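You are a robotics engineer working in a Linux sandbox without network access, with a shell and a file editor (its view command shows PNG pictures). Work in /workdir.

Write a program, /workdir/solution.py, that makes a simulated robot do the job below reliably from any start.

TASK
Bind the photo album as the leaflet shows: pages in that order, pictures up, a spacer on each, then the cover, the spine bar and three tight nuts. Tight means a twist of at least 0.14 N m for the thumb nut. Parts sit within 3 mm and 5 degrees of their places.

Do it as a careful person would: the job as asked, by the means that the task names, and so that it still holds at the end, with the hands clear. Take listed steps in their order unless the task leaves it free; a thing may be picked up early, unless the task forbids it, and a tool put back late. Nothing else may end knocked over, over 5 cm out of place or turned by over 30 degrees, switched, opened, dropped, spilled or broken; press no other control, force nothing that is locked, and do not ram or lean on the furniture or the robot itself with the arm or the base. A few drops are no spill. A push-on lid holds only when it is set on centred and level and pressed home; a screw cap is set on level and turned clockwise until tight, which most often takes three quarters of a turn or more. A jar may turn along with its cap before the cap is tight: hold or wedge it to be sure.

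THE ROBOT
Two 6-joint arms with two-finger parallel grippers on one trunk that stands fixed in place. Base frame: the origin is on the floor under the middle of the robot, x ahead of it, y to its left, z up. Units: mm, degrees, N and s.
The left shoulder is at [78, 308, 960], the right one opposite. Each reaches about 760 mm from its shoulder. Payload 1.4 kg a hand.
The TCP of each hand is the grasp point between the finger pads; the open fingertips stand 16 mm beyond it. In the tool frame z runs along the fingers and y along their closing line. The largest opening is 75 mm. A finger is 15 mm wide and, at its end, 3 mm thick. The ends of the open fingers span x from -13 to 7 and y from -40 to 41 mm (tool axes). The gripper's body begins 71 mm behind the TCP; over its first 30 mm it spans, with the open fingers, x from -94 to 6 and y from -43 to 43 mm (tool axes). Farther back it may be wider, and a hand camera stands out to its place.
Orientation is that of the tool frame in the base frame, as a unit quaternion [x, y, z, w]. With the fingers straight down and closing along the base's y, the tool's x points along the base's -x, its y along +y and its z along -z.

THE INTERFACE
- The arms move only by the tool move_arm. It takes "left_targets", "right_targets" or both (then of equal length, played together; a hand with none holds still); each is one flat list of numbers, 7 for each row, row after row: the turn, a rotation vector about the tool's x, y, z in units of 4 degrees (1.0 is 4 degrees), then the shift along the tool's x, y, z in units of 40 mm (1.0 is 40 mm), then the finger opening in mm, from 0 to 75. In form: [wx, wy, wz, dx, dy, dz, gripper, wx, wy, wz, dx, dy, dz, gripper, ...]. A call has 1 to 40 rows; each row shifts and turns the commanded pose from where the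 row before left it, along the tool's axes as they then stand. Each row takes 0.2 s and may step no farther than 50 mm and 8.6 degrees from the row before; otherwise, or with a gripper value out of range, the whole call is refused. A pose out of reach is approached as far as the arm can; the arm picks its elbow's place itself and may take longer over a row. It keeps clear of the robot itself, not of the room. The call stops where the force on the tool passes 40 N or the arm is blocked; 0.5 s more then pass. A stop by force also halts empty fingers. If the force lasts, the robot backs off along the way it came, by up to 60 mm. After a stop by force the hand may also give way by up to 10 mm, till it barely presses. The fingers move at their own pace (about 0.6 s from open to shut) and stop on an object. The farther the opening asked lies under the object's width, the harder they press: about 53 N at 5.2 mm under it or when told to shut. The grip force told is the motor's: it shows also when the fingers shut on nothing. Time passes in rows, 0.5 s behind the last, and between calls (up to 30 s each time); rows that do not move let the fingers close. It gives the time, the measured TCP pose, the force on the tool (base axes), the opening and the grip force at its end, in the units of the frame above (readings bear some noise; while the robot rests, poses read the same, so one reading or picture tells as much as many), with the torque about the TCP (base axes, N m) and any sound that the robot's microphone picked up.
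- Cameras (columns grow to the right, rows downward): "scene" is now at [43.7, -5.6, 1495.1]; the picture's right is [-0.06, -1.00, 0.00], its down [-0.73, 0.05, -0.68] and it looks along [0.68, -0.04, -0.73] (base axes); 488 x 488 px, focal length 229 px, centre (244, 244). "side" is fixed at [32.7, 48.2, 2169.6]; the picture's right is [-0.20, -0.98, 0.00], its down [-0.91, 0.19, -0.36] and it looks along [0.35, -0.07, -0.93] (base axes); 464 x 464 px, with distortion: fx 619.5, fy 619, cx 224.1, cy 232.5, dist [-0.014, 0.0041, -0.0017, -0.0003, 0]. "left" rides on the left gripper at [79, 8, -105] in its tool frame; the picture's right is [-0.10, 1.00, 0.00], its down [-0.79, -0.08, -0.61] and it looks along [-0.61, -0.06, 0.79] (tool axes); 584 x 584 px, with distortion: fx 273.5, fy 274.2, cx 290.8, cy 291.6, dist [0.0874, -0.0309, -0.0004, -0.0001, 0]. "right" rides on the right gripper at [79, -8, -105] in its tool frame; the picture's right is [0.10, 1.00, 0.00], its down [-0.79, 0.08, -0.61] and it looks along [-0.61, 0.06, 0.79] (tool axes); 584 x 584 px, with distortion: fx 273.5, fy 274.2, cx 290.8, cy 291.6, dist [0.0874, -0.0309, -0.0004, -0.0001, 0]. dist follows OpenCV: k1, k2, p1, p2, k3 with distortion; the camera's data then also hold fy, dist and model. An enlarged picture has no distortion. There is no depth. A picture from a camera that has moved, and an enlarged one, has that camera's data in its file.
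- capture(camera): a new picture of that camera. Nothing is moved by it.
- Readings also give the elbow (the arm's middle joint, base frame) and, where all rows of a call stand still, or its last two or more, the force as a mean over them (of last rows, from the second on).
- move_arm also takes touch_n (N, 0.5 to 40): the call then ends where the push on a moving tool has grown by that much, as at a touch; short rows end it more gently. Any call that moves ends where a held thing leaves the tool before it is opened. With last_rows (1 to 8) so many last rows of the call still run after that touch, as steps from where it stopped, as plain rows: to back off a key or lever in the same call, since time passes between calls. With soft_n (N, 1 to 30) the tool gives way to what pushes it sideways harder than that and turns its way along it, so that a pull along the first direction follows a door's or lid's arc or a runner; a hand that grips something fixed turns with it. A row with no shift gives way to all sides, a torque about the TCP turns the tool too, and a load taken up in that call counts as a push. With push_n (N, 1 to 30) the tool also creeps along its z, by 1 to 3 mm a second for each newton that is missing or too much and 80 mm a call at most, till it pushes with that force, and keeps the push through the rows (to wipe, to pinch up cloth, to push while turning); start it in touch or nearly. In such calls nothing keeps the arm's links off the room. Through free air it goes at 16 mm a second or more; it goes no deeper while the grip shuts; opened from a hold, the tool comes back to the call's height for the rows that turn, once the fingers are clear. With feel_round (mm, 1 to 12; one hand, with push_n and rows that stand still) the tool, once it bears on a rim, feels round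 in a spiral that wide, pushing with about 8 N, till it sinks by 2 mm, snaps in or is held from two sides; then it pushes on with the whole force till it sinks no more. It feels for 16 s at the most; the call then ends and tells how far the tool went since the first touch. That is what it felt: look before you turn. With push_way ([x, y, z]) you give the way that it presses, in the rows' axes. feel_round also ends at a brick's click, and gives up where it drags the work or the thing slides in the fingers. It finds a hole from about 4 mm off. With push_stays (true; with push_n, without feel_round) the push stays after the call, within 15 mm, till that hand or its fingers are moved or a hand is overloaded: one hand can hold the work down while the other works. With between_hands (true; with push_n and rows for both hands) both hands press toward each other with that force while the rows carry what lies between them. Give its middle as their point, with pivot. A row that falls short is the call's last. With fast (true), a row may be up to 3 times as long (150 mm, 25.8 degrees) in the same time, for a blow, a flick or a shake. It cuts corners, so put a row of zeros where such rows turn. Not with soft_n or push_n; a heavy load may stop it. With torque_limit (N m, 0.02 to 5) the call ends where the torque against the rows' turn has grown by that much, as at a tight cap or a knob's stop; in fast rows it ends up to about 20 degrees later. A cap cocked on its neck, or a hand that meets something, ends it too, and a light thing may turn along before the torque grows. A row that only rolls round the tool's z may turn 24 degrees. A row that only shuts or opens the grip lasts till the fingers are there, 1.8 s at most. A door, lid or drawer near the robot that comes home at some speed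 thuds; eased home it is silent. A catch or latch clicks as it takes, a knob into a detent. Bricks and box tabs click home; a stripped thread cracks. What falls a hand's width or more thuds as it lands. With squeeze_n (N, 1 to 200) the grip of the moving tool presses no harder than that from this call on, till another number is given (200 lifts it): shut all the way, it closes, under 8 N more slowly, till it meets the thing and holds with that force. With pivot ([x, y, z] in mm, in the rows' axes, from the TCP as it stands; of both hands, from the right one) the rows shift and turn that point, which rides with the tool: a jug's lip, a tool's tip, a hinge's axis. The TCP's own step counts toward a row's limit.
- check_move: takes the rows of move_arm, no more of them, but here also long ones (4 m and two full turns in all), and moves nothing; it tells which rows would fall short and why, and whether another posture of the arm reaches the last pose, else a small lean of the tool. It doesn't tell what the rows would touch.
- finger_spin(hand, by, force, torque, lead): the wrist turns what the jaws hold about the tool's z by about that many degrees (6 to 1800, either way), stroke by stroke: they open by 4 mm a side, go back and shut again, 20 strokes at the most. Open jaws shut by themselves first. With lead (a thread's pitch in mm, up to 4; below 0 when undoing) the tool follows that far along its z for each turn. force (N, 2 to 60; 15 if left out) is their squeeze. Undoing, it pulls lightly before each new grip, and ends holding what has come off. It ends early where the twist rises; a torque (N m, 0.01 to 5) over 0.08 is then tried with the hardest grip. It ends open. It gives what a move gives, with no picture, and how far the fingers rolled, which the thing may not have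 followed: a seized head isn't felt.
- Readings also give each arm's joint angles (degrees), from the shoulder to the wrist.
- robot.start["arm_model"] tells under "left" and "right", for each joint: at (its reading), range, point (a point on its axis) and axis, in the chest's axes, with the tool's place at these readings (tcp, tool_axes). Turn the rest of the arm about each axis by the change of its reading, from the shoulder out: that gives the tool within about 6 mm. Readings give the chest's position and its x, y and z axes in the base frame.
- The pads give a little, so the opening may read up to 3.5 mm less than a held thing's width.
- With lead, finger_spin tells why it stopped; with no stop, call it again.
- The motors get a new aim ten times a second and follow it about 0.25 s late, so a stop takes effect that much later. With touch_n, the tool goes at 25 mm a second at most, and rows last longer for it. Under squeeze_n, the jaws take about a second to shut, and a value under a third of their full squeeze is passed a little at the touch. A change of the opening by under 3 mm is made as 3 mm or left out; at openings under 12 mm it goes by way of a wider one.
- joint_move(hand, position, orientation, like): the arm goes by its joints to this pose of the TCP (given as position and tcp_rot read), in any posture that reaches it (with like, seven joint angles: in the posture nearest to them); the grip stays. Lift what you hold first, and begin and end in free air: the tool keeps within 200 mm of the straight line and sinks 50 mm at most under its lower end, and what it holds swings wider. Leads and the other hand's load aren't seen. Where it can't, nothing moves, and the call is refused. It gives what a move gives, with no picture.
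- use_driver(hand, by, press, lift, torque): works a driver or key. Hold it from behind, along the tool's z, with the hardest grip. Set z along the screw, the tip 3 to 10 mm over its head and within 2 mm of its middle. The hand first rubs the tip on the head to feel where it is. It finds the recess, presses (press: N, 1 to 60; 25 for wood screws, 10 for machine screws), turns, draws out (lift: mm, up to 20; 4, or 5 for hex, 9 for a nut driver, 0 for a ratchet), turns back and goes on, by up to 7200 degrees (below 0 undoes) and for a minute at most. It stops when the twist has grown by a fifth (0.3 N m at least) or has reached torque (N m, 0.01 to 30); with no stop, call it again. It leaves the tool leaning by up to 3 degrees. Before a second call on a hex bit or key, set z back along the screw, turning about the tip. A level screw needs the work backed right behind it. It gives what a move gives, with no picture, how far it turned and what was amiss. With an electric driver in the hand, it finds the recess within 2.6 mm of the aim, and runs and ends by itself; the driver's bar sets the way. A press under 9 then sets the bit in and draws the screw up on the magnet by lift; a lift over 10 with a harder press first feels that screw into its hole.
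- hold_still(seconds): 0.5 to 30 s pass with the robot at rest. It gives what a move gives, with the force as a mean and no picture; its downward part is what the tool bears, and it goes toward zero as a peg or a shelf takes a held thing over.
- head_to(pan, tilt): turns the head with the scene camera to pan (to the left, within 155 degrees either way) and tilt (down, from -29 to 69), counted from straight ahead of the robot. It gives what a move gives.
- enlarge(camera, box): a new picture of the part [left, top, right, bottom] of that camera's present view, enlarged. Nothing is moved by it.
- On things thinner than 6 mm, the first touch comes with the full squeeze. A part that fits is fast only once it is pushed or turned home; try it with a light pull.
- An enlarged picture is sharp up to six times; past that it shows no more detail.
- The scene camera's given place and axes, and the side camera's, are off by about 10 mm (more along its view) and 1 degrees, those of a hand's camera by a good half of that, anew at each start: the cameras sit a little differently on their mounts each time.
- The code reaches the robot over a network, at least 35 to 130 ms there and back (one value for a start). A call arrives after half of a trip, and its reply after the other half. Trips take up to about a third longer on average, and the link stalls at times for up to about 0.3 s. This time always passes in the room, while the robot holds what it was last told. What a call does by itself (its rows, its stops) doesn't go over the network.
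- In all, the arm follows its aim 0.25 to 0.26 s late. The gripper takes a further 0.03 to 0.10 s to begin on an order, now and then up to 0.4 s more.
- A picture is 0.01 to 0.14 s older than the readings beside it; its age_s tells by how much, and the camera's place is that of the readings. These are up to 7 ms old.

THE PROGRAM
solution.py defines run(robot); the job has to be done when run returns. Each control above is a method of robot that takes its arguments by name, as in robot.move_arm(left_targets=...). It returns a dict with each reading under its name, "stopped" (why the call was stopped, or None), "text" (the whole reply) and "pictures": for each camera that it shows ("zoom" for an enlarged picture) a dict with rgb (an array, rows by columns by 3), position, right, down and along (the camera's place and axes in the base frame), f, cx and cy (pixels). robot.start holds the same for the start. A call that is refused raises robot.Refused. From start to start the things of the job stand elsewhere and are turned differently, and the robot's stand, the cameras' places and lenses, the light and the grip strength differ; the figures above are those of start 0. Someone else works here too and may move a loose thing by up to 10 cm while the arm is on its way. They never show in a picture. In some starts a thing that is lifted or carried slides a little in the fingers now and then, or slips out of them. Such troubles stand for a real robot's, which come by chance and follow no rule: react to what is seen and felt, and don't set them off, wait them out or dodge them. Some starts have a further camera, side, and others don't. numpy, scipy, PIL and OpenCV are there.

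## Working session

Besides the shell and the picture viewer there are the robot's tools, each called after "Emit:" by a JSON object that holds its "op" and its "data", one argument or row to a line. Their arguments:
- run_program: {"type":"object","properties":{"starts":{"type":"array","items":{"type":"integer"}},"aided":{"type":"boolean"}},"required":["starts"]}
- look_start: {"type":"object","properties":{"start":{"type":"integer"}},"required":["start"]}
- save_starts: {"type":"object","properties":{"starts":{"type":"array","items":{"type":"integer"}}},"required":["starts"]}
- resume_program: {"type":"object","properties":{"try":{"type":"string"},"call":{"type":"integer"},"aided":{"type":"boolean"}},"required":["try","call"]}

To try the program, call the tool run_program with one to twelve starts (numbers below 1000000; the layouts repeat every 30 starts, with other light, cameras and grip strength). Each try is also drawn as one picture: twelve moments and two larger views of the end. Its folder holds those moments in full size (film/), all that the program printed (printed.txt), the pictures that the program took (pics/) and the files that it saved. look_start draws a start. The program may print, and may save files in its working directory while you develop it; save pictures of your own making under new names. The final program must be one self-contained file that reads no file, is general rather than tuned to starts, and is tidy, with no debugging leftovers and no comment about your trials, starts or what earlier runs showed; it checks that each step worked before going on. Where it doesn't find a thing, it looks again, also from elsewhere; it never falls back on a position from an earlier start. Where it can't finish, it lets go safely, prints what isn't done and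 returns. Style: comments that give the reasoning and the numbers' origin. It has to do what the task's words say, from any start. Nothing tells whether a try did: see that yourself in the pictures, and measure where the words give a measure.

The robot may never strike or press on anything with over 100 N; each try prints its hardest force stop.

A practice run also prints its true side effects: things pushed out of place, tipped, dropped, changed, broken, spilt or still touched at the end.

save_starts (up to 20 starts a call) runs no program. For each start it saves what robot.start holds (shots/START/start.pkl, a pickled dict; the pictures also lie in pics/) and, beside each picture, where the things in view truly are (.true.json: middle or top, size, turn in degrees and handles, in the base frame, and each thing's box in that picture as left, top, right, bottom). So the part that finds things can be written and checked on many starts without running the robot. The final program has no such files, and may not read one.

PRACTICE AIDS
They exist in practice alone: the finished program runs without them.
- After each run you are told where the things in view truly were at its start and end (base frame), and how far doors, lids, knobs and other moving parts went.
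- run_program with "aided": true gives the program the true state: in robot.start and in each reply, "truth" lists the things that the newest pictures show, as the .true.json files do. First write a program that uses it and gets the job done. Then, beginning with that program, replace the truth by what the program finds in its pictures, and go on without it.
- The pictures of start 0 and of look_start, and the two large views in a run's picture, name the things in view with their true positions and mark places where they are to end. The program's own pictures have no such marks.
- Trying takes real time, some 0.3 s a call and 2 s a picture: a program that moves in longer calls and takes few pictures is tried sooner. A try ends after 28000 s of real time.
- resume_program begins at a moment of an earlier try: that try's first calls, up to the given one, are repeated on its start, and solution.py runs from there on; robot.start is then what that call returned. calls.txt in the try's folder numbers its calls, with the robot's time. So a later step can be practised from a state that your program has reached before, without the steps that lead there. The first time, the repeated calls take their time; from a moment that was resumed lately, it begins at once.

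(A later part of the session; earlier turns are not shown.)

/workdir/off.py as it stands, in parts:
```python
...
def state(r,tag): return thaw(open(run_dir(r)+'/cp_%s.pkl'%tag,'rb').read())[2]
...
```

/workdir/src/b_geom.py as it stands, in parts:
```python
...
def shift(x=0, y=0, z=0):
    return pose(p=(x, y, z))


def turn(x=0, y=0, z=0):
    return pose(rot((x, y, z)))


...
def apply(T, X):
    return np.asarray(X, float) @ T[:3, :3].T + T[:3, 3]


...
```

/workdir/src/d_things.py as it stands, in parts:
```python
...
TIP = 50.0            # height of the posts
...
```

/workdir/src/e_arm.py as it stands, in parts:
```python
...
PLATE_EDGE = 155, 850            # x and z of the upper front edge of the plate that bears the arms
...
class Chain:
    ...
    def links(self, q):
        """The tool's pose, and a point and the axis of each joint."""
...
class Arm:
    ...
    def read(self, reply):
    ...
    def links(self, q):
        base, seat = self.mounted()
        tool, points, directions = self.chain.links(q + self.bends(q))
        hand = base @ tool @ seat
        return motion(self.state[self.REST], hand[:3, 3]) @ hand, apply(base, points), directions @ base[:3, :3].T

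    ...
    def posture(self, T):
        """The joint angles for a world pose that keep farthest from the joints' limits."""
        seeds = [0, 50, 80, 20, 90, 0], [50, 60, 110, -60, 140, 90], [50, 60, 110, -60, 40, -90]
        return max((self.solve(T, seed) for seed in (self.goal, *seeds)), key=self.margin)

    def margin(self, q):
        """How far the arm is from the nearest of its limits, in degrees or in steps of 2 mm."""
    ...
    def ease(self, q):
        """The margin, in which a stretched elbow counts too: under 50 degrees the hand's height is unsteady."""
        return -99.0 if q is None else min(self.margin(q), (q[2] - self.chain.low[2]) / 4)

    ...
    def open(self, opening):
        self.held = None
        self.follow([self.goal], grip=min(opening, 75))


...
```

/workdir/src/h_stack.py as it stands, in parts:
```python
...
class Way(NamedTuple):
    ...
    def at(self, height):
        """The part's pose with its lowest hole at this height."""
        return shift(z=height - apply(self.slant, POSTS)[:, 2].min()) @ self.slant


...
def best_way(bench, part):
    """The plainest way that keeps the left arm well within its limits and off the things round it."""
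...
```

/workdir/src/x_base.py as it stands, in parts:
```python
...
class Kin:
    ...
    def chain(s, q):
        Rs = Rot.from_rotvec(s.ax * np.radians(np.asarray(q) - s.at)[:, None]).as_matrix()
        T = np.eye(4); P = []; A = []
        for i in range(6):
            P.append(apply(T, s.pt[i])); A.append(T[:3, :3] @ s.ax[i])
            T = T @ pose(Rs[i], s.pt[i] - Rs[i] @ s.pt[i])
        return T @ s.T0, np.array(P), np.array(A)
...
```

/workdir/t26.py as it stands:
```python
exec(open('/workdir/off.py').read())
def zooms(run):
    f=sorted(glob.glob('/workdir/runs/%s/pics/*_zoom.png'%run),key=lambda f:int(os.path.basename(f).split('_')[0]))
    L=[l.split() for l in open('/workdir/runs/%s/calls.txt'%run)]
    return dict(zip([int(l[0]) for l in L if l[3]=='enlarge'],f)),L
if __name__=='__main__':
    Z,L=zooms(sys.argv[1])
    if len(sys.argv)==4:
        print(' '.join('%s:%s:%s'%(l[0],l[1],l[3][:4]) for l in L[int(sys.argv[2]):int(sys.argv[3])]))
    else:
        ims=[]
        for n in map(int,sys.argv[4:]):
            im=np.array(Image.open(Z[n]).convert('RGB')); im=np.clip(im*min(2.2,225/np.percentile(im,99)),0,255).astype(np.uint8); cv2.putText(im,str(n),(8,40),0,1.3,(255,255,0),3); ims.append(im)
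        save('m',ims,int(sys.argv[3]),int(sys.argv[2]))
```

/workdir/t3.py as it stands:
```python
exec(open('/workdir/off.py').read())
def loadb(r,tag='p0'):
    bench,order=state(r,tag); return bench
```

```bash
cd /workdir; python t26.py 048_start232 545 592; cat > t27.py <<'E'
exec(open('/workdir/t3.py').read())
for run in ('045_start206','045_start200','045_start202'):
    bench,order=state(run,'p11'); arm=bench.left; part=order[11]; way=best_way(bench,part)
    print('low',arm.chain.low,'high',arm.chain.high)
    for h in (TIP+28,TIP+8,TIP-9):
        T=way.at(h)@way.grip; q=arm.posture(T)
        tool,points,_=arm.chain.links(q)
        places=np.vstack([points[3],apply(tool,[(-44,0,-167),(86,0,-114),(-94,0,-75)])])
        room=np.linalg.norm(np.maximum(places[:,::2]-PLATE_EDGE,0),axis=1)-(63,48,36,42)
        print(h,q,'margin %.1f ease %.1f'%(arm.margin(q),arm.ease(q)),'room',room)
    for name,D in (('roll+',turn(y=3)),('roll-',turn(y=-3)),('pitch+',turn(x=3)),('pitch-',turn(x=-3)),('yaw+',turn(z=3)),('yaw-',turn(z=-3)),('up',shift(z=3)),('along',shift(y=5))):
        q=arm.posture(way.at(TIP)@D@way.grip); print('   ',name,None if q is None else q.round(),'%.1f'%arm.margin(q))
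E
python t27.py
```

```text
546:704.1:move 547:704.9:move 548:705.7:move 549:706.6:move 550:707.6:move 551:708.7:hold 552:710.0:move 553:716.4:move 554:719.0:move 555:720.1:hold 556:720.2:enla 557:720.3:enla 558:721.1:move 559:721.9:move 560:723.0:hold 561:723.0:enla 562:723.1:enla 563:724.0:move 564:724.8:move 565:725.5:move 566:726.3:move 567:727.4:hold 568:727.4:enla 569:727.5:enla 570:728.4:move 571:729.4:move 572:731.0:move 573:737.4:move 574:737.5:enla 575:737.6:enla 576:737.7:enla 577:741.6:move 578:742.7:hold 579:742.7:enla 580:743.8:move 581:744.6:move 582:745.4:move 583:746.8:move 584:747.5:move 585:748.3:move 586:750.3:move 587:752.0:move 588:755.7:move 589:756.8:hold 590:756.8:enla 591:756.9:enla 592:760.6:move
way spacer [  0. -24.  11.] [ -7.64 -41.93   2.93] [ 0. -8. -0.] 5.2
low [-148.  -88.   20.  -88.    2. -118.] high [173. 118. 175.  88. 178. 118.]
78.0 [ 25.6   62.94  40.71  42.87  57.51 -63.98] margin 20.7 ease 5.2 room [366.79 385.77 406.76 385.26]
58.0 [ 25.61  63.27  44.62  38.63  57.52 -63.98] margin 24.6 ease 6.2 room [356.4  378.37 405.03 379.29]
41.0 [ 25.61  63.97  47.15  35.4   57.52 -63.98] margin 27.1 ease 6.8 room [348.12 372.72 404.26 374.89]
    roll+ [ 26.  60.  54.  30.  59. -64.] 33.6
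    roll- [ 25.  68.  36.  45.  56. -64.] 15.5
    pitch+ [ 25.  62.  50.  33.  55. -63.] 30.2
    pitch- [ 26.  65.  41.  42.  60. -64.] 20.7
    yaw+ [ 26.  61.  51.  33.  59. -61.] 30.8
    yaw- [ 25.  66.  40.  42.  56. -67.] 19.7
    up [ 26.  63.  46.  37.  58. -64.] 25.8
    along [ 26.  64.  44.  38.  58. -64.] 24.4
way spacer [  0. -24.  11.] [ -9.55 -41.89   3.67] [  0. -10.  -0.] 4.6
low [-148.  -88.   20.  -88.    2. -118.] high [173. 118. 175.  88. 178. 118.]
78.0 [ 26.48  60.74  46.61  37.76  61.79 -62.34] margin 26.6 ease 6.7 room [355.77 376.59 399.89 380.59]
58.0 [ 26.49  61.55  49.62  33.94  61.8  -62.33] margin 29.6 ease 7.4 room [345.55 369.42 398.37 375.12]
41.0 [ 26.5   62.55  51.59  30.96  61.81 -62.32] margin 31.6 ease 7.9 room [337.42 363.98 397.78 371.17]
    roll+ [ 27.  59.  57.  26.  63. -63.] 37.2
    roll- [ 26.  66.  42.  39.  60. -62.] 22.4
    pitch+ [ 26.  61.  54.  28.  59. -62.] 34.2
    pitch- [ 27.  63.  46.  37.  65. -63.] 26.4
    yaw+ [ 27.  60.  55.  28.  63. -59.] 34.7
    yaw- [ 26.  64.  46.  37.  60. -66.] 25.7
    up [ 27.  62.  51.  33.  62. -62.] 30.6
    along [ 27.  63.  49.  33.  62. -62.] 29.2
way spacer [  0. -24.  11.] [ -7.64 -41.93   2.93] [ 0. -8. -0.] 5.6
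low [-148.  -88.   20.  -88.    2. -118.] high [173. 118. 175.  88. 178. 118.]
78.0 [ 26.23  62.32  42.57  41.09  59.57 -61.35] margin 22.6 ease 5.6 room [361.85 381.42 399.37 384.11]
58.0 [ 26.25  62.87  46.06  37.04  59.58 -61.33] margin 26.1 ease 6.5 room [351.54 374.14 397.79 378.39]
41.0 [ 26.27  63.72  48.32  33.93  59.59 -61.31] margin 28.3 ease 7.1 room [343.34 368.59 397.17 374.21]
    roll+ [ 27.  60.  54.  29.  61. -62.] 34.4
    roll- [ 26.  68.  38.  43.  58. -61.] 17.8
    pitch+ [ 25.  62.  51.  31.  57. -61.] 31.3
    pitch- [ 27.  65.  42.  40.  62. -62.] 22.4
    yaw+ [ 27.  61.  52.  31.  61. -58.] 31.9
    yaw- [ 26.  66.  41.  41.  58. -65.] 21.5
    up [ 26.  63.  47.  36.  60. -61.] 27.1
    along [ 27.  64.  46.  36.  60. -61.] 25.7
```

```bash
cd /workdir; ls; ls src; wc -l src/*.py; cat src/e_arm.py
```

```text
am.py
am2.py
ba.py
build.py
chk.py
e1.py
e2.py
e3.py
e4.py
e5.py
e6.py
e7.py
e8.py
e9.py
ed.py
fake.py
fb.py
kin.py
lg
mont.py
nuts_all.pkl
nuts_true.pkl
o1.txt
o2.txt
off.py
pics
poses9.pkl
poses9b.pkl
probe.npy
probe.pkl
runs
sh.py
shots
solution.py
solution_046.py
solution_048.py
src
src_bak_0225
src_bak_046
src_bak_048
src_bak_0508
src_bak_1000
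src_bak_1500
src_bak_1700
src_bak_1930
src_bak_2215
st.py
st2.py
st3.py
st4.py
start0
t.py
t10.py
t2.py
t20.py
t21.py
t22.py
t23.py
t24.py
t25.py
t26.py
t27.py
t3.py
t4.py
t5.py
t6.py
t7.py
t8.py
t9.py
v
a_head.py
b_geom.py
c_vision.py
d_things.py
dev.py
e_arm.py
f_bench.py
g_survey.py
h_stack.py
i_nuts.py
j_run.py
x1.py
x10.py
x2.py
x3.py
x4.py
x5.py
x6.py
x7.py
x8.py
x9.py
x_base.py
    19 src/a_head.py
    71 src/b_geom.py
   270 src/c_vision.py
   127 src/d_things.py
    71 src/dev.py
   343 src/e_arm.py
   177 src/f_bench.py
   255 src/g_survey.py
   275 src/h_stack.py
   369 src/i_nuts.py
   110 src/j_run.py
    16 src/x1.py
    10 src/x10.py
     7 src/x2.py
    10 src/x3.py
    62 src/x4.py
    34 src/x5.py
    17 src/x6.py
    45 src/x7.py
    10 src/x8.py
    18 src/x9.py
   110 src/x_base.py
  2426 total
# ---------------------------------------------------------------- the arms

class Trouble(Exception):
    """A step that could not be done."""


JOINTS = [0, 1, 3, 4, 5, 6]      # the third of the seven readings belongs to no joint


PLATE_EDGE = 155, 850            # x and z of the upper front edge of the plate that bears the arms
AMPLE = 8.0                      # an ease (see Arm.ease) that leaves nothing to be wished for


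def aside(swing):
    """Joint angles that hold a hand high, and swung outward by an angle."""
    return np.array([-swing, 5.0, 105, 78, 90, -swing])


def leaning(angle):
    """The hand pointing down, and by an angle ahead along x, with its fingers closing along y."""
    return turn(y=-angle) @ axes(-UP, Y_AXIS)


class Chain:
    """The nominal kinematics of one arm, in the base frame."""

    def __init__(self, model, chest):
        self.at = np.array(model['at'])[JOINTS]
        self.low, self.high = np.array(model['range'], float)[JOINTS].T
        self.low[2] = 20      # the elbow is straight at 14 degrees and must not come near it
        self.points = apply(chest, np.array(model['point'])[JOINTS])
        self.axes = unit(np.array(model['axis'])[JOINTS]) @ chest[:3, :3].T
        self.tool = chest @ pose(Rotation.from_matrix(np.transpose(model['tool_axes'])).as_matrix(), model['tcp'])

    def links(self, q):
        """The tool's pose, and a point and the axis of each joint."""
        R, p, points, directions = np.eye(3), np.zeros(3), [], []
        for step, point, axis in zip(rot(self.axes * (q - self.at)[:, None]), self.points, self.axes):
            points.append(R @ point + p)
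            directions.append(R @ axis)
            R = R @ step
            p = points[-1] - R @ point
        return pose(R, p) @ self.tool, np.array(points), np.array(directions)

    def solve(self, T, q):
        """Joint angles near q that give the pose T, whatever their limits; None if there are none."""
        scale = np.array([3.0, 3, 3, 1, 1, 1])
        for _ in range(40):
            tool, points, directions = self.links(q)
            error = offset(tool, T) * scale
            if abs(error).max() < 0.02:
                return q
            J = twists(directions, points, tool[:3, 3]) * scale[:, None]
            step = np.linalg.solve(J.T @ J + 0.01 * np.eye(6), J.T @ error)
            q = q + step * min(1, 20 / abs(step).max())
        return None


def twists(directions, points, at):
    """How a pose at a place turns and shifts for one degree about each of these axes (columns)."""
    return np.vstack([directions.T, np.radians(np.cross(directions, at - points)).T])


def finger_shape(opening):
    """The outline of the fingers as their own camera sees it, in the tool frame."""
    shape = Shape()
    for s in (-1, 1):
        for a, b, normal in (((5.0, 3.7, 11.6), (5.8, 7.3, -11.9), X_AXIS),
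                             ((8.2, 6.7, -16.3), (9.6, 17.2, -43.5), X_AXIS),
                             ((6.7, 0.5, 13.2), (6.6, 2.5, 13.3), X_AXIS),
                             ((4.2, 0.25, 16.2), (-2.9, 0.2, 16.1), -s * Y_AXIS),
                             ((-9.2, -0.2, 13.2), (-51.7, 2.3, -35.5), -s * Y_AXIS)):
            shape.line(*((np.add(end, (0, opening / 2, 0)) * (1, s, 1)) for end in (a, b)), normal, step=0.7)
    return shape


@functools.lru_cache
def hand_balls(opening):
    """The hand as balls (x, y, z, radius) in the tool frame."""
    balls = []
    # Each finger is a wedge: at the depth z it reaches from x = far to 7 and is 2 r thick.
    for z, far, r in ((14, -7, 2), (10, -11, 2.2), (5, -16, 2.6), (0, -20, 3), (-6, -26, 3.5), (-13, -33, 4),
                      (-21, -42, 5.5), (-31, -55, 7.5), (-44, -80, 11), (-60, -94, 16)):
        for x in np.linspace(far + r, 7 - r, int((7 - far) / (1.6 * r)) + 1):
            balls += [(x, s * (opening / 2 + r), z, r) for s in (-1, 1)]
    balls += [(x, y, -84, 20) for x in np.linspace(-76, -12, 4) for y in np.linspace(-27, 27, 3)]      # the body
    balls += [(-44, 0, z, 36) for z in (-120, -145, -170)]                                            # its motor
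    balls += [(x, 0, -125, 12) for x in range(0, 80, 18)] + [(86, 0, -114, 24)]                       # the camera
    return np.array(balls)


class Arm:
    """One arm, moved in the world's frame by a model of where its hand truly is.

    The readings are the motors'; the hand lies some millimetres and degrees from them. The model
    has 28 numbers, which a Kalman filter learns from what the hand's camera sees: the pose of the
    arm's base (6), the joints' zeros (6), their sag under the hand's weight (3), the play of the
    first joint (1), the camera's seat (6), and a rest (6) that is forgotten as the hand travels."""

    BASE, ZEROS, SAG, PLAY, SEAT, REST = slice(0, 6), slice(6, 12), slice(12, 15), 15, slice(16, 22), slice(22, 28)
    # Means and spreads as found by fitting the model to several arms; the fourth joint errs most.
    MEAN = np.r_[np.zeros(6), 0, 0.5, 0, 2.0, 0, 0, 0, 0.5, 0.5, 0.12, np.zeros(12)]
    SPREAD = np.r_[1, 1, 1.2, 15, 12, 10, 0.7, 1, 1, 2.2, 1.7, 1, 0.3, 0.4, 0.4, 0.04,
                   0.4, 0.4, 0.4, 1, 1, 1, 0.15, 0.15, 0.15, 0.7, 0.7, 0.7]
    # How far (degrees) each joint stays behind its aim by friction; the first one's play is included.
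    SLACK = np.array([0.25, 0.25, 0.3, 0.3, 0.2, 0.15])

    def __init__(self, robot, side):
        start = robot.start
        self.robot, self.side, self.sign = robot, side, 1 if side == 'left' else -1
        self.chain = Chain(start['arm_model'][side], pose(np.transpose(start['chest axes']), start['chest position']))
        self.base = np.eye(4)
        self.forget()
        self.sense, self.trim, self.lag = np.zeros(6), np.zeros(6), 0.0
        self.grip, self.held = 75.0, None
        self.q = np.array(start[side + '_joint angles'])[JOINTS]
        self.read(start)
        self.aim, self.goal, self.parked = self.reading, self.q, aside(np.clip(-self.q[0], 20, 45))
        self.mount = inv(self.reading) @ camera_pose(start['pictures'][side])

    # ---- the model

    def forget(self):
        """Goes back to what is known of such arms in general."""
        self.state, self.spread = self.MEAN.copy(), np.diag(self.SPREAD ** 2)

    def read(self, reply):
        self.reply = reply
        self.reading = pose(Rotation.from_quat(reply[self.side + '_tcp_rot']).as_matrix(), reply[self.side + '_position'])
        self.opening = reply[self.side + '_opening']
        self.force = np.array(reply[self.side + '_contact_force'])
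        self.torque = np.array(reply[self.side + '_torque'])
        angles = np.array(reply[self.side + '_joint angles'])[JOINTS]
        # The TCP's position is read more finely than the angles of the three large joints.
        tool, points, directions = self.chain.links(angles)
        J = twists(directions, points, tool[:3, 3]) / np.array([0.1, 0.1, 0.1, 0.2, 0.2, 0.2])[:, None]
        error = offset(tool, self.reading) / np.array([0.1, 0.1, 0.1, 0.2, 0.2, 0.2])
        self.arrive(angles + np.linalg.solve(J.T @ J + np.eye(6) / 0.06 ** 2, J.T @ error))

    def arrive(self, q):
        """Takes note that the motors have come to the angles q."""
        self.lag = np.clip(self.lag + (q[0] - self.q[0]) / max(self.state[self.PLAY], 0.03), -1, 1)
        keep = np.ones(28)
        keep[self.REST] = np.exp(-abs(q - self.q).max() / 12)
        self.state = self.state * keep
        self.spread = self.spread * np.outer(keep, keep) + np.diag((1 - keep ** 2) * self.SPREAD ** 2)
        self.q = q
        self.carry_load()

    def carry_load(self):
        if self.held:
            self.held.T = self.hand @ self.held.in_hand

    def loads(self, q):
        """The lever (100 mm) of the hand's weight about the second, fourth and fifth joint, as columns."""
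        tool, points, directions = self.chain.links(q)
        lever = -np.cross(directions, apply(tool, (-25, 0, -85)) - points)[:, 2] / 100
        return np.diag(lever - (0, 4, 0, 0, 0, 0))[:, [1, 3, 4]]

    def bends(self, q):
        return self.state[self.ZEROS] + self.loads(q) @ self.state[self.SAG]

    def mounted(self):
        """The pose of the nominal arm's base in the world, and that of the hand on its tool."""
        seat = self.state[self.SEAT]
        return self.base @ motion(self.state[self.BASE], self.chain.points[0]), pose(rot(seat[:3]), seat[3:])

    def links(self, q):
        base, seat = self.mounted()
        tool, points, directions = self.chain.links(q + self.bends(q))
        hand = base @ tool @ seat
        return motion(self.state[self.REST], hand[:3, 3]) @ hand, apply(base, points), directions @ base[:3, :3].T

    @property
    def angles(self):
        """The joint angles now, with the first joint's play taken out."""
        return self.q - np.eye(6)[0] * self.lag * self.state[self.PLAY]

    @property
    def hand(self):
        return self.links(self.angles)[0]

    def solve(self, T, seed=None):
        """The joint angles that bring the hand to the world pose T, or None."""
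        seed = self.goal if seed is None else np.asarray(seed, float)
        base, seat = self.mounted()
        q = self.chain.solve(inv(base) @ inv(motion(self.state[self.REST], T[:3, 3])) @ T @ inv(seat), seed)
        return None if q is None else q - self.bends(q - self.bends(q))

    def posture(self, T):
        """The joint angles for a world pose that keep farthest from the joints' limits."""
        seeds = [0, 50, 80, 20, 90, 0], [50, 60, 110, -60, 140, 90], [50, 60, 110, -60, 40, -90]
        return max((self.solve(T, seed) for seed in (self.goal, *seeds)), key=self.margin)

    def margin(self, q):
        """How far the arm is from the nearest of its limits, in degrees or in steps of 2 mm."""
        if q is None:
            return -99.0
        # The robot keeps its wrist, the hand's motor and the camera this far off its base plate.
        tool, points, _ = self.chain.links(q)
        places = np.vstack([points[3], apply(tool, [(-44, 0, -167), (86, 0, -114), (-94, 0, -75)])])
        room = np.linalg.norm(np.maximum(places[:, ::2] - PLATE_EDGE, 0), axis=1) - (63, 48, 36, 42)
        return min(*(q - self.chain.low), *(self.chain.high - q), *(room / 2))

    def ease(self, q):
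        """The margin, in which a stretched elbow counts too: under 50 degrees the hand's height is unsteady."""
        return -99.0 if q is None else min(self.margin(q), (q[2] - self.chain.low[2]) / 4)

    def sensitivity(self):
        """How the hand's pose changes with each number of the model."""
        hand, points, directions = self.links(self.angles)
        at, R, B = hand[:3, 3], hand[:3, :3], self.base[:3, :3]
        J = twists(directions, points, at)
        return np.hstack([twists(B.T, points[:1], at), np.vstack([0 * B, B]), J, J @ self.loads(self.q),
                          -self.lag * J[:, :1], np.kron(np.eye(2), R), np.eye(6)])

    def doubt(self):
        J = self.sensitivity()
        return J @ self.spread @ J.T + doubt(0.05, 0.2)

    def learn(self, hand, spread):
        """Takes in that the hand was seen at this pose, with this doubt left."""
        before = self.doubt()
        gain = self.spread @ self.sensitivity().T @ np.linalg.inv(before)
        for _ in range(3):
            self.state = self.state + gain @ offset(self.hand, hand)
        after = np.linalg.inv(np.linalg.inv(before) + np.linalg.inv(spread + doubt(0.03, 0.1)))
        self.spread = self.spread - gain @ (before - after) @ gain.T
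        self.carry_load()

    def balls(self, q=None, opening=None, seen_by_own=False):
        """The hand and the arm as balls in the world; the hand's camera doesn't hide its own view."""
        hand, points, directions = self.links(self.angles if q is None else q)
        own = hand_balls(round(self.opening if opening is None else opening))
        own = own[own[:, 0] < 10] if seen_by_own else own
        arm = np.vstack([np.linspace(points[1], points[2], 5), np.linspace(points[2], points[3], 7),
                         points[4], points[4] + 0.7 * (points[4] - apply(hand, (-44, 0, -167)))])
        return np.vstack([np.c_[apply(hand, own[:, :3]), own[:, 3]], np.c_[arm, np.full(len(arm), 44.0)]])

    # ---- moving

    def follow(self, path, grip=None, **options):
        """Moves through a list of joint angles; tells whether a limit on the torque ended the move.

        Each aim lies ahead of its goal by the joint's slack, on the side toward which it moves."""
        self.grip = self.grip if grip is None else float(grip)
        aims, last = [self.aim], self.goal
        for q in path:
            self.sense = np.clip(self.sense + (q - last) / 0.1, -1, 1)
            self.trim = self.trim * np.exp(-abs(q - last).max() / 25)
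            lead = self.trim + self.sense * self.SLACK
            n, longest = 0, 1.0
            while longest >= 1:      # rows of at most 30 mm and 8 degrees
                n = int(n * longest) + 1
                poses = [self.chain.links(last + (q - last) * (i + 1) / n + lead)[0] for i in range(n)]
                longest = max(max(np.divide(gap(a, b), (30, 8))) for a, b in zip(aims[-1:] + poses, poses))
            aims += poses
            last = q
        self.goal = last
        for k in range(1, len(aims), 40):
            steps = [inv(a) @ b for a, b in zip(aims[k - 1:k + 39], aims[k:k + 40])]
            rows = [float(v) for D in steps for v in (*rotvec(D[:3, :3]) / 4, *D[:3, 3] / 40, self.grip)]
            reply = self.robot.move_arm(**{self.side + '_targets': rows}, **options)
            if len(path) > 1 and not reply['stopped']:
                self.arrive(path[-2])
            self.read(reply)
            self.aim = aims[-1]
            if reply['stopped']:
                log('STOPPED', self.side, reply['stopped'], self.force, self.opening)  # dev
                self.aim, self.goal = self.reading, self.angles
                self.sense, self.trim = np.zeros(6), np.zeros(6)
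                self.refresh()
                if 'torque' not in reply['stopped']:
                    raise Trouble(f'the {self.side} arm was stopped')
                return True
        self.check_load()
        return False

    def trace(self, poses, seed=None):
        """The joint angles along a list of world poses, or None where the arm cannot follow them."""
        path = [self.goal if seed is None else seed]
        for T in poses:
            path.append(self.solve(T, path[-1]))
            if self.margin(path[-1]) < 0:
                return None
        return path[1:]

    def line(self, *corners, step=15.0, spin=5.0, **options):
        """Moves the hand along straight lines through these poses, at most `step` mm and `spin` degrees a row."""
        poses = []
        for A, B in itertools.pairwise([self.links(self.goal)[0], *corners]):
            n = int(max(np.divide(gap(A, B), (step, spin)))) + 1
            poses += [blend(A, B, (i + 1) / n) for i in range(n)]
        path = self.trace(poses)
        if path is None:
            raise Trouble(f'the {self.side} arm cannot reach far enough')
        return self.follow(path, **options)

    def rebase(self):
        """Lets the next move count from where the arm has come to, not from where it was sent."""
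        self.trim = np.clip(self.trim + self.goal - self.angles, -1.2, 1.2)
        self.goal = self.angles

    def home_in(self, T, points=((0, 0, 0),), within=0.8, tries=5):
        """Corrects the hand by its readings until these points of it are that near their places."""
        for _ in range(tries):
            if np.linalg.norm(apply(self.hand, points) - apply(T, points), axis=1).max() < within:
                break
            self.rebase()
            self.line(T)

    def refresh(self):
        """Reads the arm anew: it creeps a little after each move."""
        self.read(self.robot.hold_still(seconds=0.5))
        self.check_load()

    # ---- holding

    def grips(self, part):
        """Whether the fingers have stopped at the part's width; the pads give by up to 3.5 mm."""
        return -3.5 < self.opening - part.width < 1.2

    def check_load(self):
        if self.held and self.opening < self.held.width - 3.5:
            part, self.held = self.held, None
            raise Trouble(f'the {part.name} has slipped from the {self.side} hand')

    def take(self, part):
        self.held, part.in_hand = part, inv(self.hand) @ part.T

    def shut(self, squeeze):
        self.follow([self.goal], grip=0, squeeze_n=squeeze)

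    def open(self, opening):
        self.held = None
        self.follow([self.goal], grip=min(opening, 75))


def camera_pose(picture):
    R = np.transpose([picture['right'], picture['down'], picture['along']])
    return pose(Rotation.from_matrix(R).as_matrix(), picture['position'])
```

```bash
cd /workdir; cat src/h_stack.py
```

```text
# ---------------------------------------------------------------- stacking
# The left hand puts all parts on the posts. From the front no hand gets low enough, as the wrist
# would meet the robot's base plate; so it comes from the left and holds a sheet by its side edge.
# The right hand draws each sheet from the rack by its fore-edge and hands it over.

FORE_EDGE = shift(-121, -50, 2.5) @ turn(z=-26) @ axes(X_AXIS, UP)
SIDEWAYS = axes(X_AXIS, -UP)                    # the left hand on a sheet, but for its place and heading
MEETING = shift(600, 0, 1080) @ turn(z=46)      # in the base frame; both arms are far from their limits


class Way(NamedTuple):
    """How a part goes down the posts: the hand's pose on it, its own slant, and the opening that lets it go."""
    grip: np.ndarray
    slant: np.ndarray
    opening: float
    retreat: np.ndarray      # the hand's last move, in the tool's axes

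    def at(self, height):
        """The part's pose with its lowest hole at this height."""
        return shift(z=height - apply(self.slant, POSTS)[:, 2].min()) @ self.slant


def ways(part):
    """The ways to hold a part, the plainest first; a slant spares the arm, but narrows the holes."""
    if part.shape in STRIPS:
        # By the long edges, with the fingertips between the rails. The holes are 1.3 mm wider than the
        # posts, and half of that is left at a slant of 10 degrees for a spacer and of 5 for the bar.
        rolls = {SPACER: [(0, 0), (0, 5), (4, 7), (8, 8), (10, 10)],
                 BAR: [(0, 0), (5, 1), (10, 2), (13, 3), (15, 4)]}[part.shape]
        return [Way(shift(0, -24, part.thickness + 8) @ turn(z=90) @ turn(x=roll) @ leaning(lean),
                    turn(y=-slant) @ turn(z=180), 33, shift(z=-45)) for roll, slant in rolls for lean in (35, 42)]
    slants = [(0, 2), (4, 2), (4, 3), (6, 3.5)] + [(9, 3.5), (12, 4)] * (part.shape is PAGE)
    return [Way(shift(x, 77, 2.5) @ turn(z=swing) @ SIDEWAYS, turn(x=roll) @ turn(y=tilt), 14, shift(z=-35))
            for tilt, roll in slants for x in (-35, -24) for swing in (-66, -72, -78)]


def best_way(bench, part):
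    """The plainest way that keeps the left arm well within its limits and off the things round it."""
    arm = bench.left
    clearance = bench.surroundings(arm, but=[part])

    def merit(way):
        low = way.at(np.clip(bench.height + 12, 25, TIP - 9)) @ way.grip
        q = arm.posture(low)
        postures = [q] + [arm.solve(T, q) for T in (way.at(TIP + 28) @ way.grip, low @ way.retreat)]
        tight = [q]
        if part.shape in STRIPS:
            tight.append(arm.posture(part.T @ way.grip))
            postures += [tight[1], arm.posture(shift(z=50) @ part.T @ way.grip)]
        ease = min(AMPLE, *map(arm.ease, postures))
        return ease if ease < 0 else min(ease, *(clearance(q, way.opening) + 6 for q in tight))

    way = max(ways(part), key=merit)
    log('way', part.name, way.grip[:3, 3], rotvec(inv(turn(z=90) @ leaning(0))[:3, :3] @ way.grip[:3, :3]) if part.shape in STRIPS else round(heading(way.grip)), rotvec((way.slant @ turn(z=180 * (part.shape in STRIPS)))[:3, :3]), round(merit(way), 1))  # dev
    return way


def grasp(arm, part, grip, approach, squeeze):
    """Brings the open fingers along a straight approach to their place on a part, and shuts them."""
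    target = part.T @ grip
    target = shift(z=max(TABLE - apply(target, (4, 0, 16))[2], 0)) @ target      # the fingertips stay over the table
    near = shift(*approach * 0.55) @ target
    arm.line(near)
    arm.home_in(near, within=1.5)
    arm.line(target, step=8)
    arm.home_in(target, within=1.2)
    log('at grasp', offset(target, arm.hand), arm.force)  # dev
    arm.shut(squeeze)
    log('shut', arm.opening, arm.reply[arm.side + '_grip_force'], offset(target, arm.hand), arm.force)  # dev
    if not arm.grips(part):
        raise Trouble(f'the {arm.side} hand has missed the {part.name}')


def fetch(bench, arm, part, grip):
    """Takes a sheet out of the rack, or a strip off the rails."""
    sheet = part.shape not in STRIPS
    approach = -50 * (part.T @ grip)[:3, 2] if sheet else 50 * UP
    arm.grip = 26.0 if sheet else 37.0      # well clear of the part and of its neighbours
    neighbours = [other for other in bench.parts if other not in bench.stack and gap(other.T, part.T)[0] < 100]
    bench.travel(arm, shift(*approach) @ part.T @ grip)
    view = bench.look(arm, part.skin, margin=40)
    bench.locate([view], neighbours, arm.doubt() + doubt(0.5, 3), centre=arm.hand[:3, 3], rounds=2)
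    if bench.locate([view], [part], doubt(0.4, 1), wider=doubt(2, 5)) < (0.22 if sheet else 0.45):
        raise Trouble(f'the {part.name} is not where it was')
    # A sheet hangs far out of the fingers and needs their full grip; a strip of card would buckle under it.
    grasp(arm, part, grip, approach, 200 if sheet else 15)
    arm.take(part)
    if sheet:
        # Up past the dividers, then swung forward in its own plane till it is over the other sheets' tabs.
        swung = part.T @ motion(np.r_[0, 0, -40, 0, 0, 0], grip[:3, 3])
        rise = PAGE_TOPS + 35 - apply(swung, part.shape.skin())[:, 2].min()
        arm.line(shift(-30, 0, 70) @ arm.hand, shift(-60, 0, rise) @ swung @ inv(part.in_hand), step=10)
    else:
        arm.line(shift(*approach) @ arm.hand, step=10)
    log('lifted', arm.opening, arm.force)  # dev


def hand_over(bench, part):
    """Passes a sheet from the right hand to the left one, each finding it in a picture first."""
    giver, taker, grip = bench.right, bench.left, part.way.grip
    bench.travel(giver, giver.base @ MEETING @ inv(part.in_hand))
    scene = bench.look(points=part.skin, margin=30)
    spread = giver.doubt() + doubt((1, 1, 3), 3)
    bench.locate([scene], [part], spread, giver.hand[:3, 3], rounds=3, wider=doubt((4, 4, 12), 14))
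    approach = -50 * (part.T @ grip)[:3, 2]
    taker.grip = 30.0
    bench.travel(taker, shift(*approach) @ part.T @ grip)
    giver.refresh()
    own = bench.look(taker, part.skin, margin=10)
    if bench.locate([own], [part], taker.doubt() + doubt(0.4, 2), taker.hand[:3, 3], rounds=2, wider=doubt(2, 10)) < SEEN:
        raise Trouble(f'the left camera does not make out the {part.name}')
    grasp(taker, part, grip, approach, 200)
    taker.take(part)
    giver.open(30)
    taker.refresh()
    giver.line(giver.hand @ shift(z=-50))
    bench.park(giver)


def measure(bench, arm, degrees, mm):
    """Measures the held part against the jig, with the hand's camera and the head's at once."""
    part, strip = arm.held, arm.held.shape in STRIPS
    if strip:
        spread, wider = doubt(degrees, mm), doubt(4 * degrees, 4 * mm)
    else:
        # The pads fix a sheet's plane within 0.3 mm and 0.3 degrees; it can only have slid and turned in that.
        grip = inv(part.in_hand)
        part.in_hand = inv(shift(*grip[:2, 3], 2.7) @ turn(z=heading(grip @ inv(SIDEWAYS))) @ SIDEWAYS)
        spread, wider = (doubt((0.3, 0.3, k * degrees), (k * mm, k * mm, 0.35), part.T) for k in (1, 4))
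    own = bench.look(arm, np.vstack([JIG.skin(), part.skin]), margin=5)
    bench.fix(arm, own)
    scene = bench.look(points=part.skin, margin=25)
    if bench.locate([own] if strip else [own, scene], [part], spread, arm.hand[:3, 3], rounds=2, wider=wider) < SEEN:
        raise Trouble(f'the {part.name} cannot be made out in the hand')
    if strip:
        # The hand's camera looks along a strip, so only the head's can tell how far it has slid lengthwise.
        bench.locate([scene], [part], doubt(0.2, (0.2, 2.5, 0.8)), rounds=2)


def on_posts(part):
    """Whether all three holes are round posts, below their chamfers."""
    holes = apply(part.T, POSTS)
    return -5 < holes[:, 2].max() < TIP - 2.5 and cdist(holes[:, :2], POSTS[:, :2]).min(1).max() < 3.5


def work_in(arm, part, error):
    """Bears lightly on the posts' tips and steers the holes over them until all three have sunk in.

    The arm gives about 4 mm to a newton, so an aim 5 mm too deep is a light push, under which the
    part still slides on the tips. The aim wanders, by more and more times the measurement's error."""
    push = np.zeros(6)
    arm.rebase()
    for k in range(16):
        heights = apply(part.T, POSTS)[:, 2]
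        log('   in', k, offset(part.way.at(heights.min()), part.T), heights, arm.force)  # dev
        if heights.max() < TIP - 4:
            return
        place = part.way.at(min(heights.min(), TIP) - 5)
        wander = error * np.sqrt(k) * np.array([0, 0, 0, np.cos(2.4 * k), np.sin(2.4 * k), 0])
        if k:
            push += (offset(part.T, place) + wander) * (0, 0, 0.7, 0.9, 0.9, 0)
            push = np.clip(push, -8, 8) * (1, 1, 0.9, 1, 1, 1)
        arm.line(motion(push, place[:3, 3]) @ place @ inv(part.in_hand), step=20)


def thread(bench, part):
    """Brings the part in the left hand down over the posts and lets it go."""
    arm, way = bench.left, part.way

    def hand(height):
        return way.at(height) @ inv(part.in_hand)

    def report(tag):  # dev
        log(tag, 'holes', (apply(part.T, POSTS) - apply(way.at(0), POSTS) * (1, 1, 0)).ravel(), 'F', arm.force, 'q', arm.q.round(), 'open', arm.opening)  # dev

    bench.travel(arm, hand(TIP + 28))
    measure(bench, arm, 1.5, 3)
    report('high')  # dev
    for error in (0.25, 0.5, 0.75):
        # On a steady way down no joint turns back, so their friction keeps its sense.
        for height in (16, 8):
            arm.rebase()
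            arm.line(hand(TIP + height), step=20)
        measure(bench, arm, 0.4, 1)
        report('hover')  # dev
        if apply(part.T, POSTS)[:, 2].min() > TIP + 5:
            arm.rebase()
            arm.line(hand(TIP + 3), step=20)
        work_in(arm, part, error)
        measure(bench, arm, 1, 2)
        report('seen')  # dev
        if on_posts(part):
            break
        arm.line(shift(z=20) @ arm.hand, hand(TIP + 25), step=6)
    else:
        raise Trouble(f'the {part.name} does not go on the posts')
    # The part is let go as low as the fingers and the arm allow, and slides down the rest.
    clearance, height = bench.surroundings(arm, but=[part]), apply(part.T, POSTS)[:, 2].min()
    while height > bench.height + 4:
        q, back = arm.solve(hand(height - 2)), arm.solve(hand(height - 2) @ way.retreat)
        if min(arm.margin(q), arm.margin(back)) < 2 or clearance(q, way.opening) < 2:
            break
        height -= 2
    if arm.margin(arm.solve(hand(height))) > 0.5:      # one that has turned in the fingers may ask too much of the wrist
        arm.line(hand(height), step=7)
    report('low %d' % height)  # dev
    arm.open(way.opening)
    part.T = shift(z=bench.height)
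    arm.line(arm.hand @ way.retreat, step=8)


def press_home(bench, part):
    """Pushes a part that hangs on the posts down, with the shut fingers between the posts on its high side."""
    spot = max(apply(part.T, POSTS[::2] / 2 + part.thickness * UP), key=lambda point: point[2])
    reach = best_reach(bench, bench.arms, part, spot, [SCREWING])
    if reach.merit < 0:
        raise Trouble(f'the {part.name} hangs on the posts')
    arm = reach.arm
    arm.grip = 0.0
    bench.travel(arm, reach.posture)
    bench.fix(arm, bench.look(arm, JIG.skin()))
    for height in (spot[2] + 10, bench.height - 12, spot[2] + 45):      # 12 mm too deep is a push of about 3 N
        arm.line(shift(*spot[:2], height) @ turn(z=reach.angle) @ SCREWING, step=6)
    bench.park(arm)


def spine_colours(bench, height):
    """What the head sees on this level of the spine, beside and between the posts."""
    points = [(x, s * y, height) for x in (-7, 6) for y in (14, 29, 44, 70, 78) for s in (-1, 1)]
    view = bench.look(points=points)
    return sample(view.log, view.px(points))


def see_home(bench, part):
    """Makes sure that the part lies flat on the stack, and counts it to that."""
    for margin in (25, 40, 15):
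        part.T = shift(z=bench.height)
        view, spread = bench.look(points=part.skin, margin=margin), doubt((2, 2, 0.4), (0.4, 0.4, 4))
        if bench.locate([view], [part], spread, part.T[:3, 3], rounds=2, wider=16 * spread) < 0.4:
            continue
        log('placed', part.name, apply(part.T, POSTS)[:, 2] - bench.height)  # dev
        # From above, heights are measured within 4 mm; a part jams only with one end 10 mm high or more.
        if apply(part.T, POSTS)[:, 2].max() > bench.height + 6:
            press_home(bench, part)
            continue
        # The outline could be that of the part beneath; but each part changes the spine's colour by 0.6 or more.
        change = np.linalg.norm(spine_colours(bench, bench.height + part.thickness) - part.beneath, axis=1)
        log('  change', np.percentile(change, 15))  # dev
        if np.percentile(change, 15) > 0.35:
            part.T = shift(z=bench.height)
            return bench.stack.append(part)
    part.T = part.home
    raise Trouble(f'the {part.name} does not lie on the stack')


def stack(bench, part, again):
    """Puts a part on the posts; after a mishap it goes on from wherever the part then is."""
    left, right = bench.arms
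    if not again:
        part.beneath = spine_colours(bench, bench.height)
    if part not in (left.held, right.held) and not on_posts(part):
        if again:
            seek_part(bench, part)
        part.way = best_way(bench, part)
        if part.shape in STRIPS:
            fetch(bench, left, part, part.way.grip)
        else:
            fetch(bench, right, part, FORE_EDGE)
    if right.held:
        hand_over(bench, part)
    if left.held:
        thread(bench, part)
    bench.park(left)
    see_home(bench, part)
```

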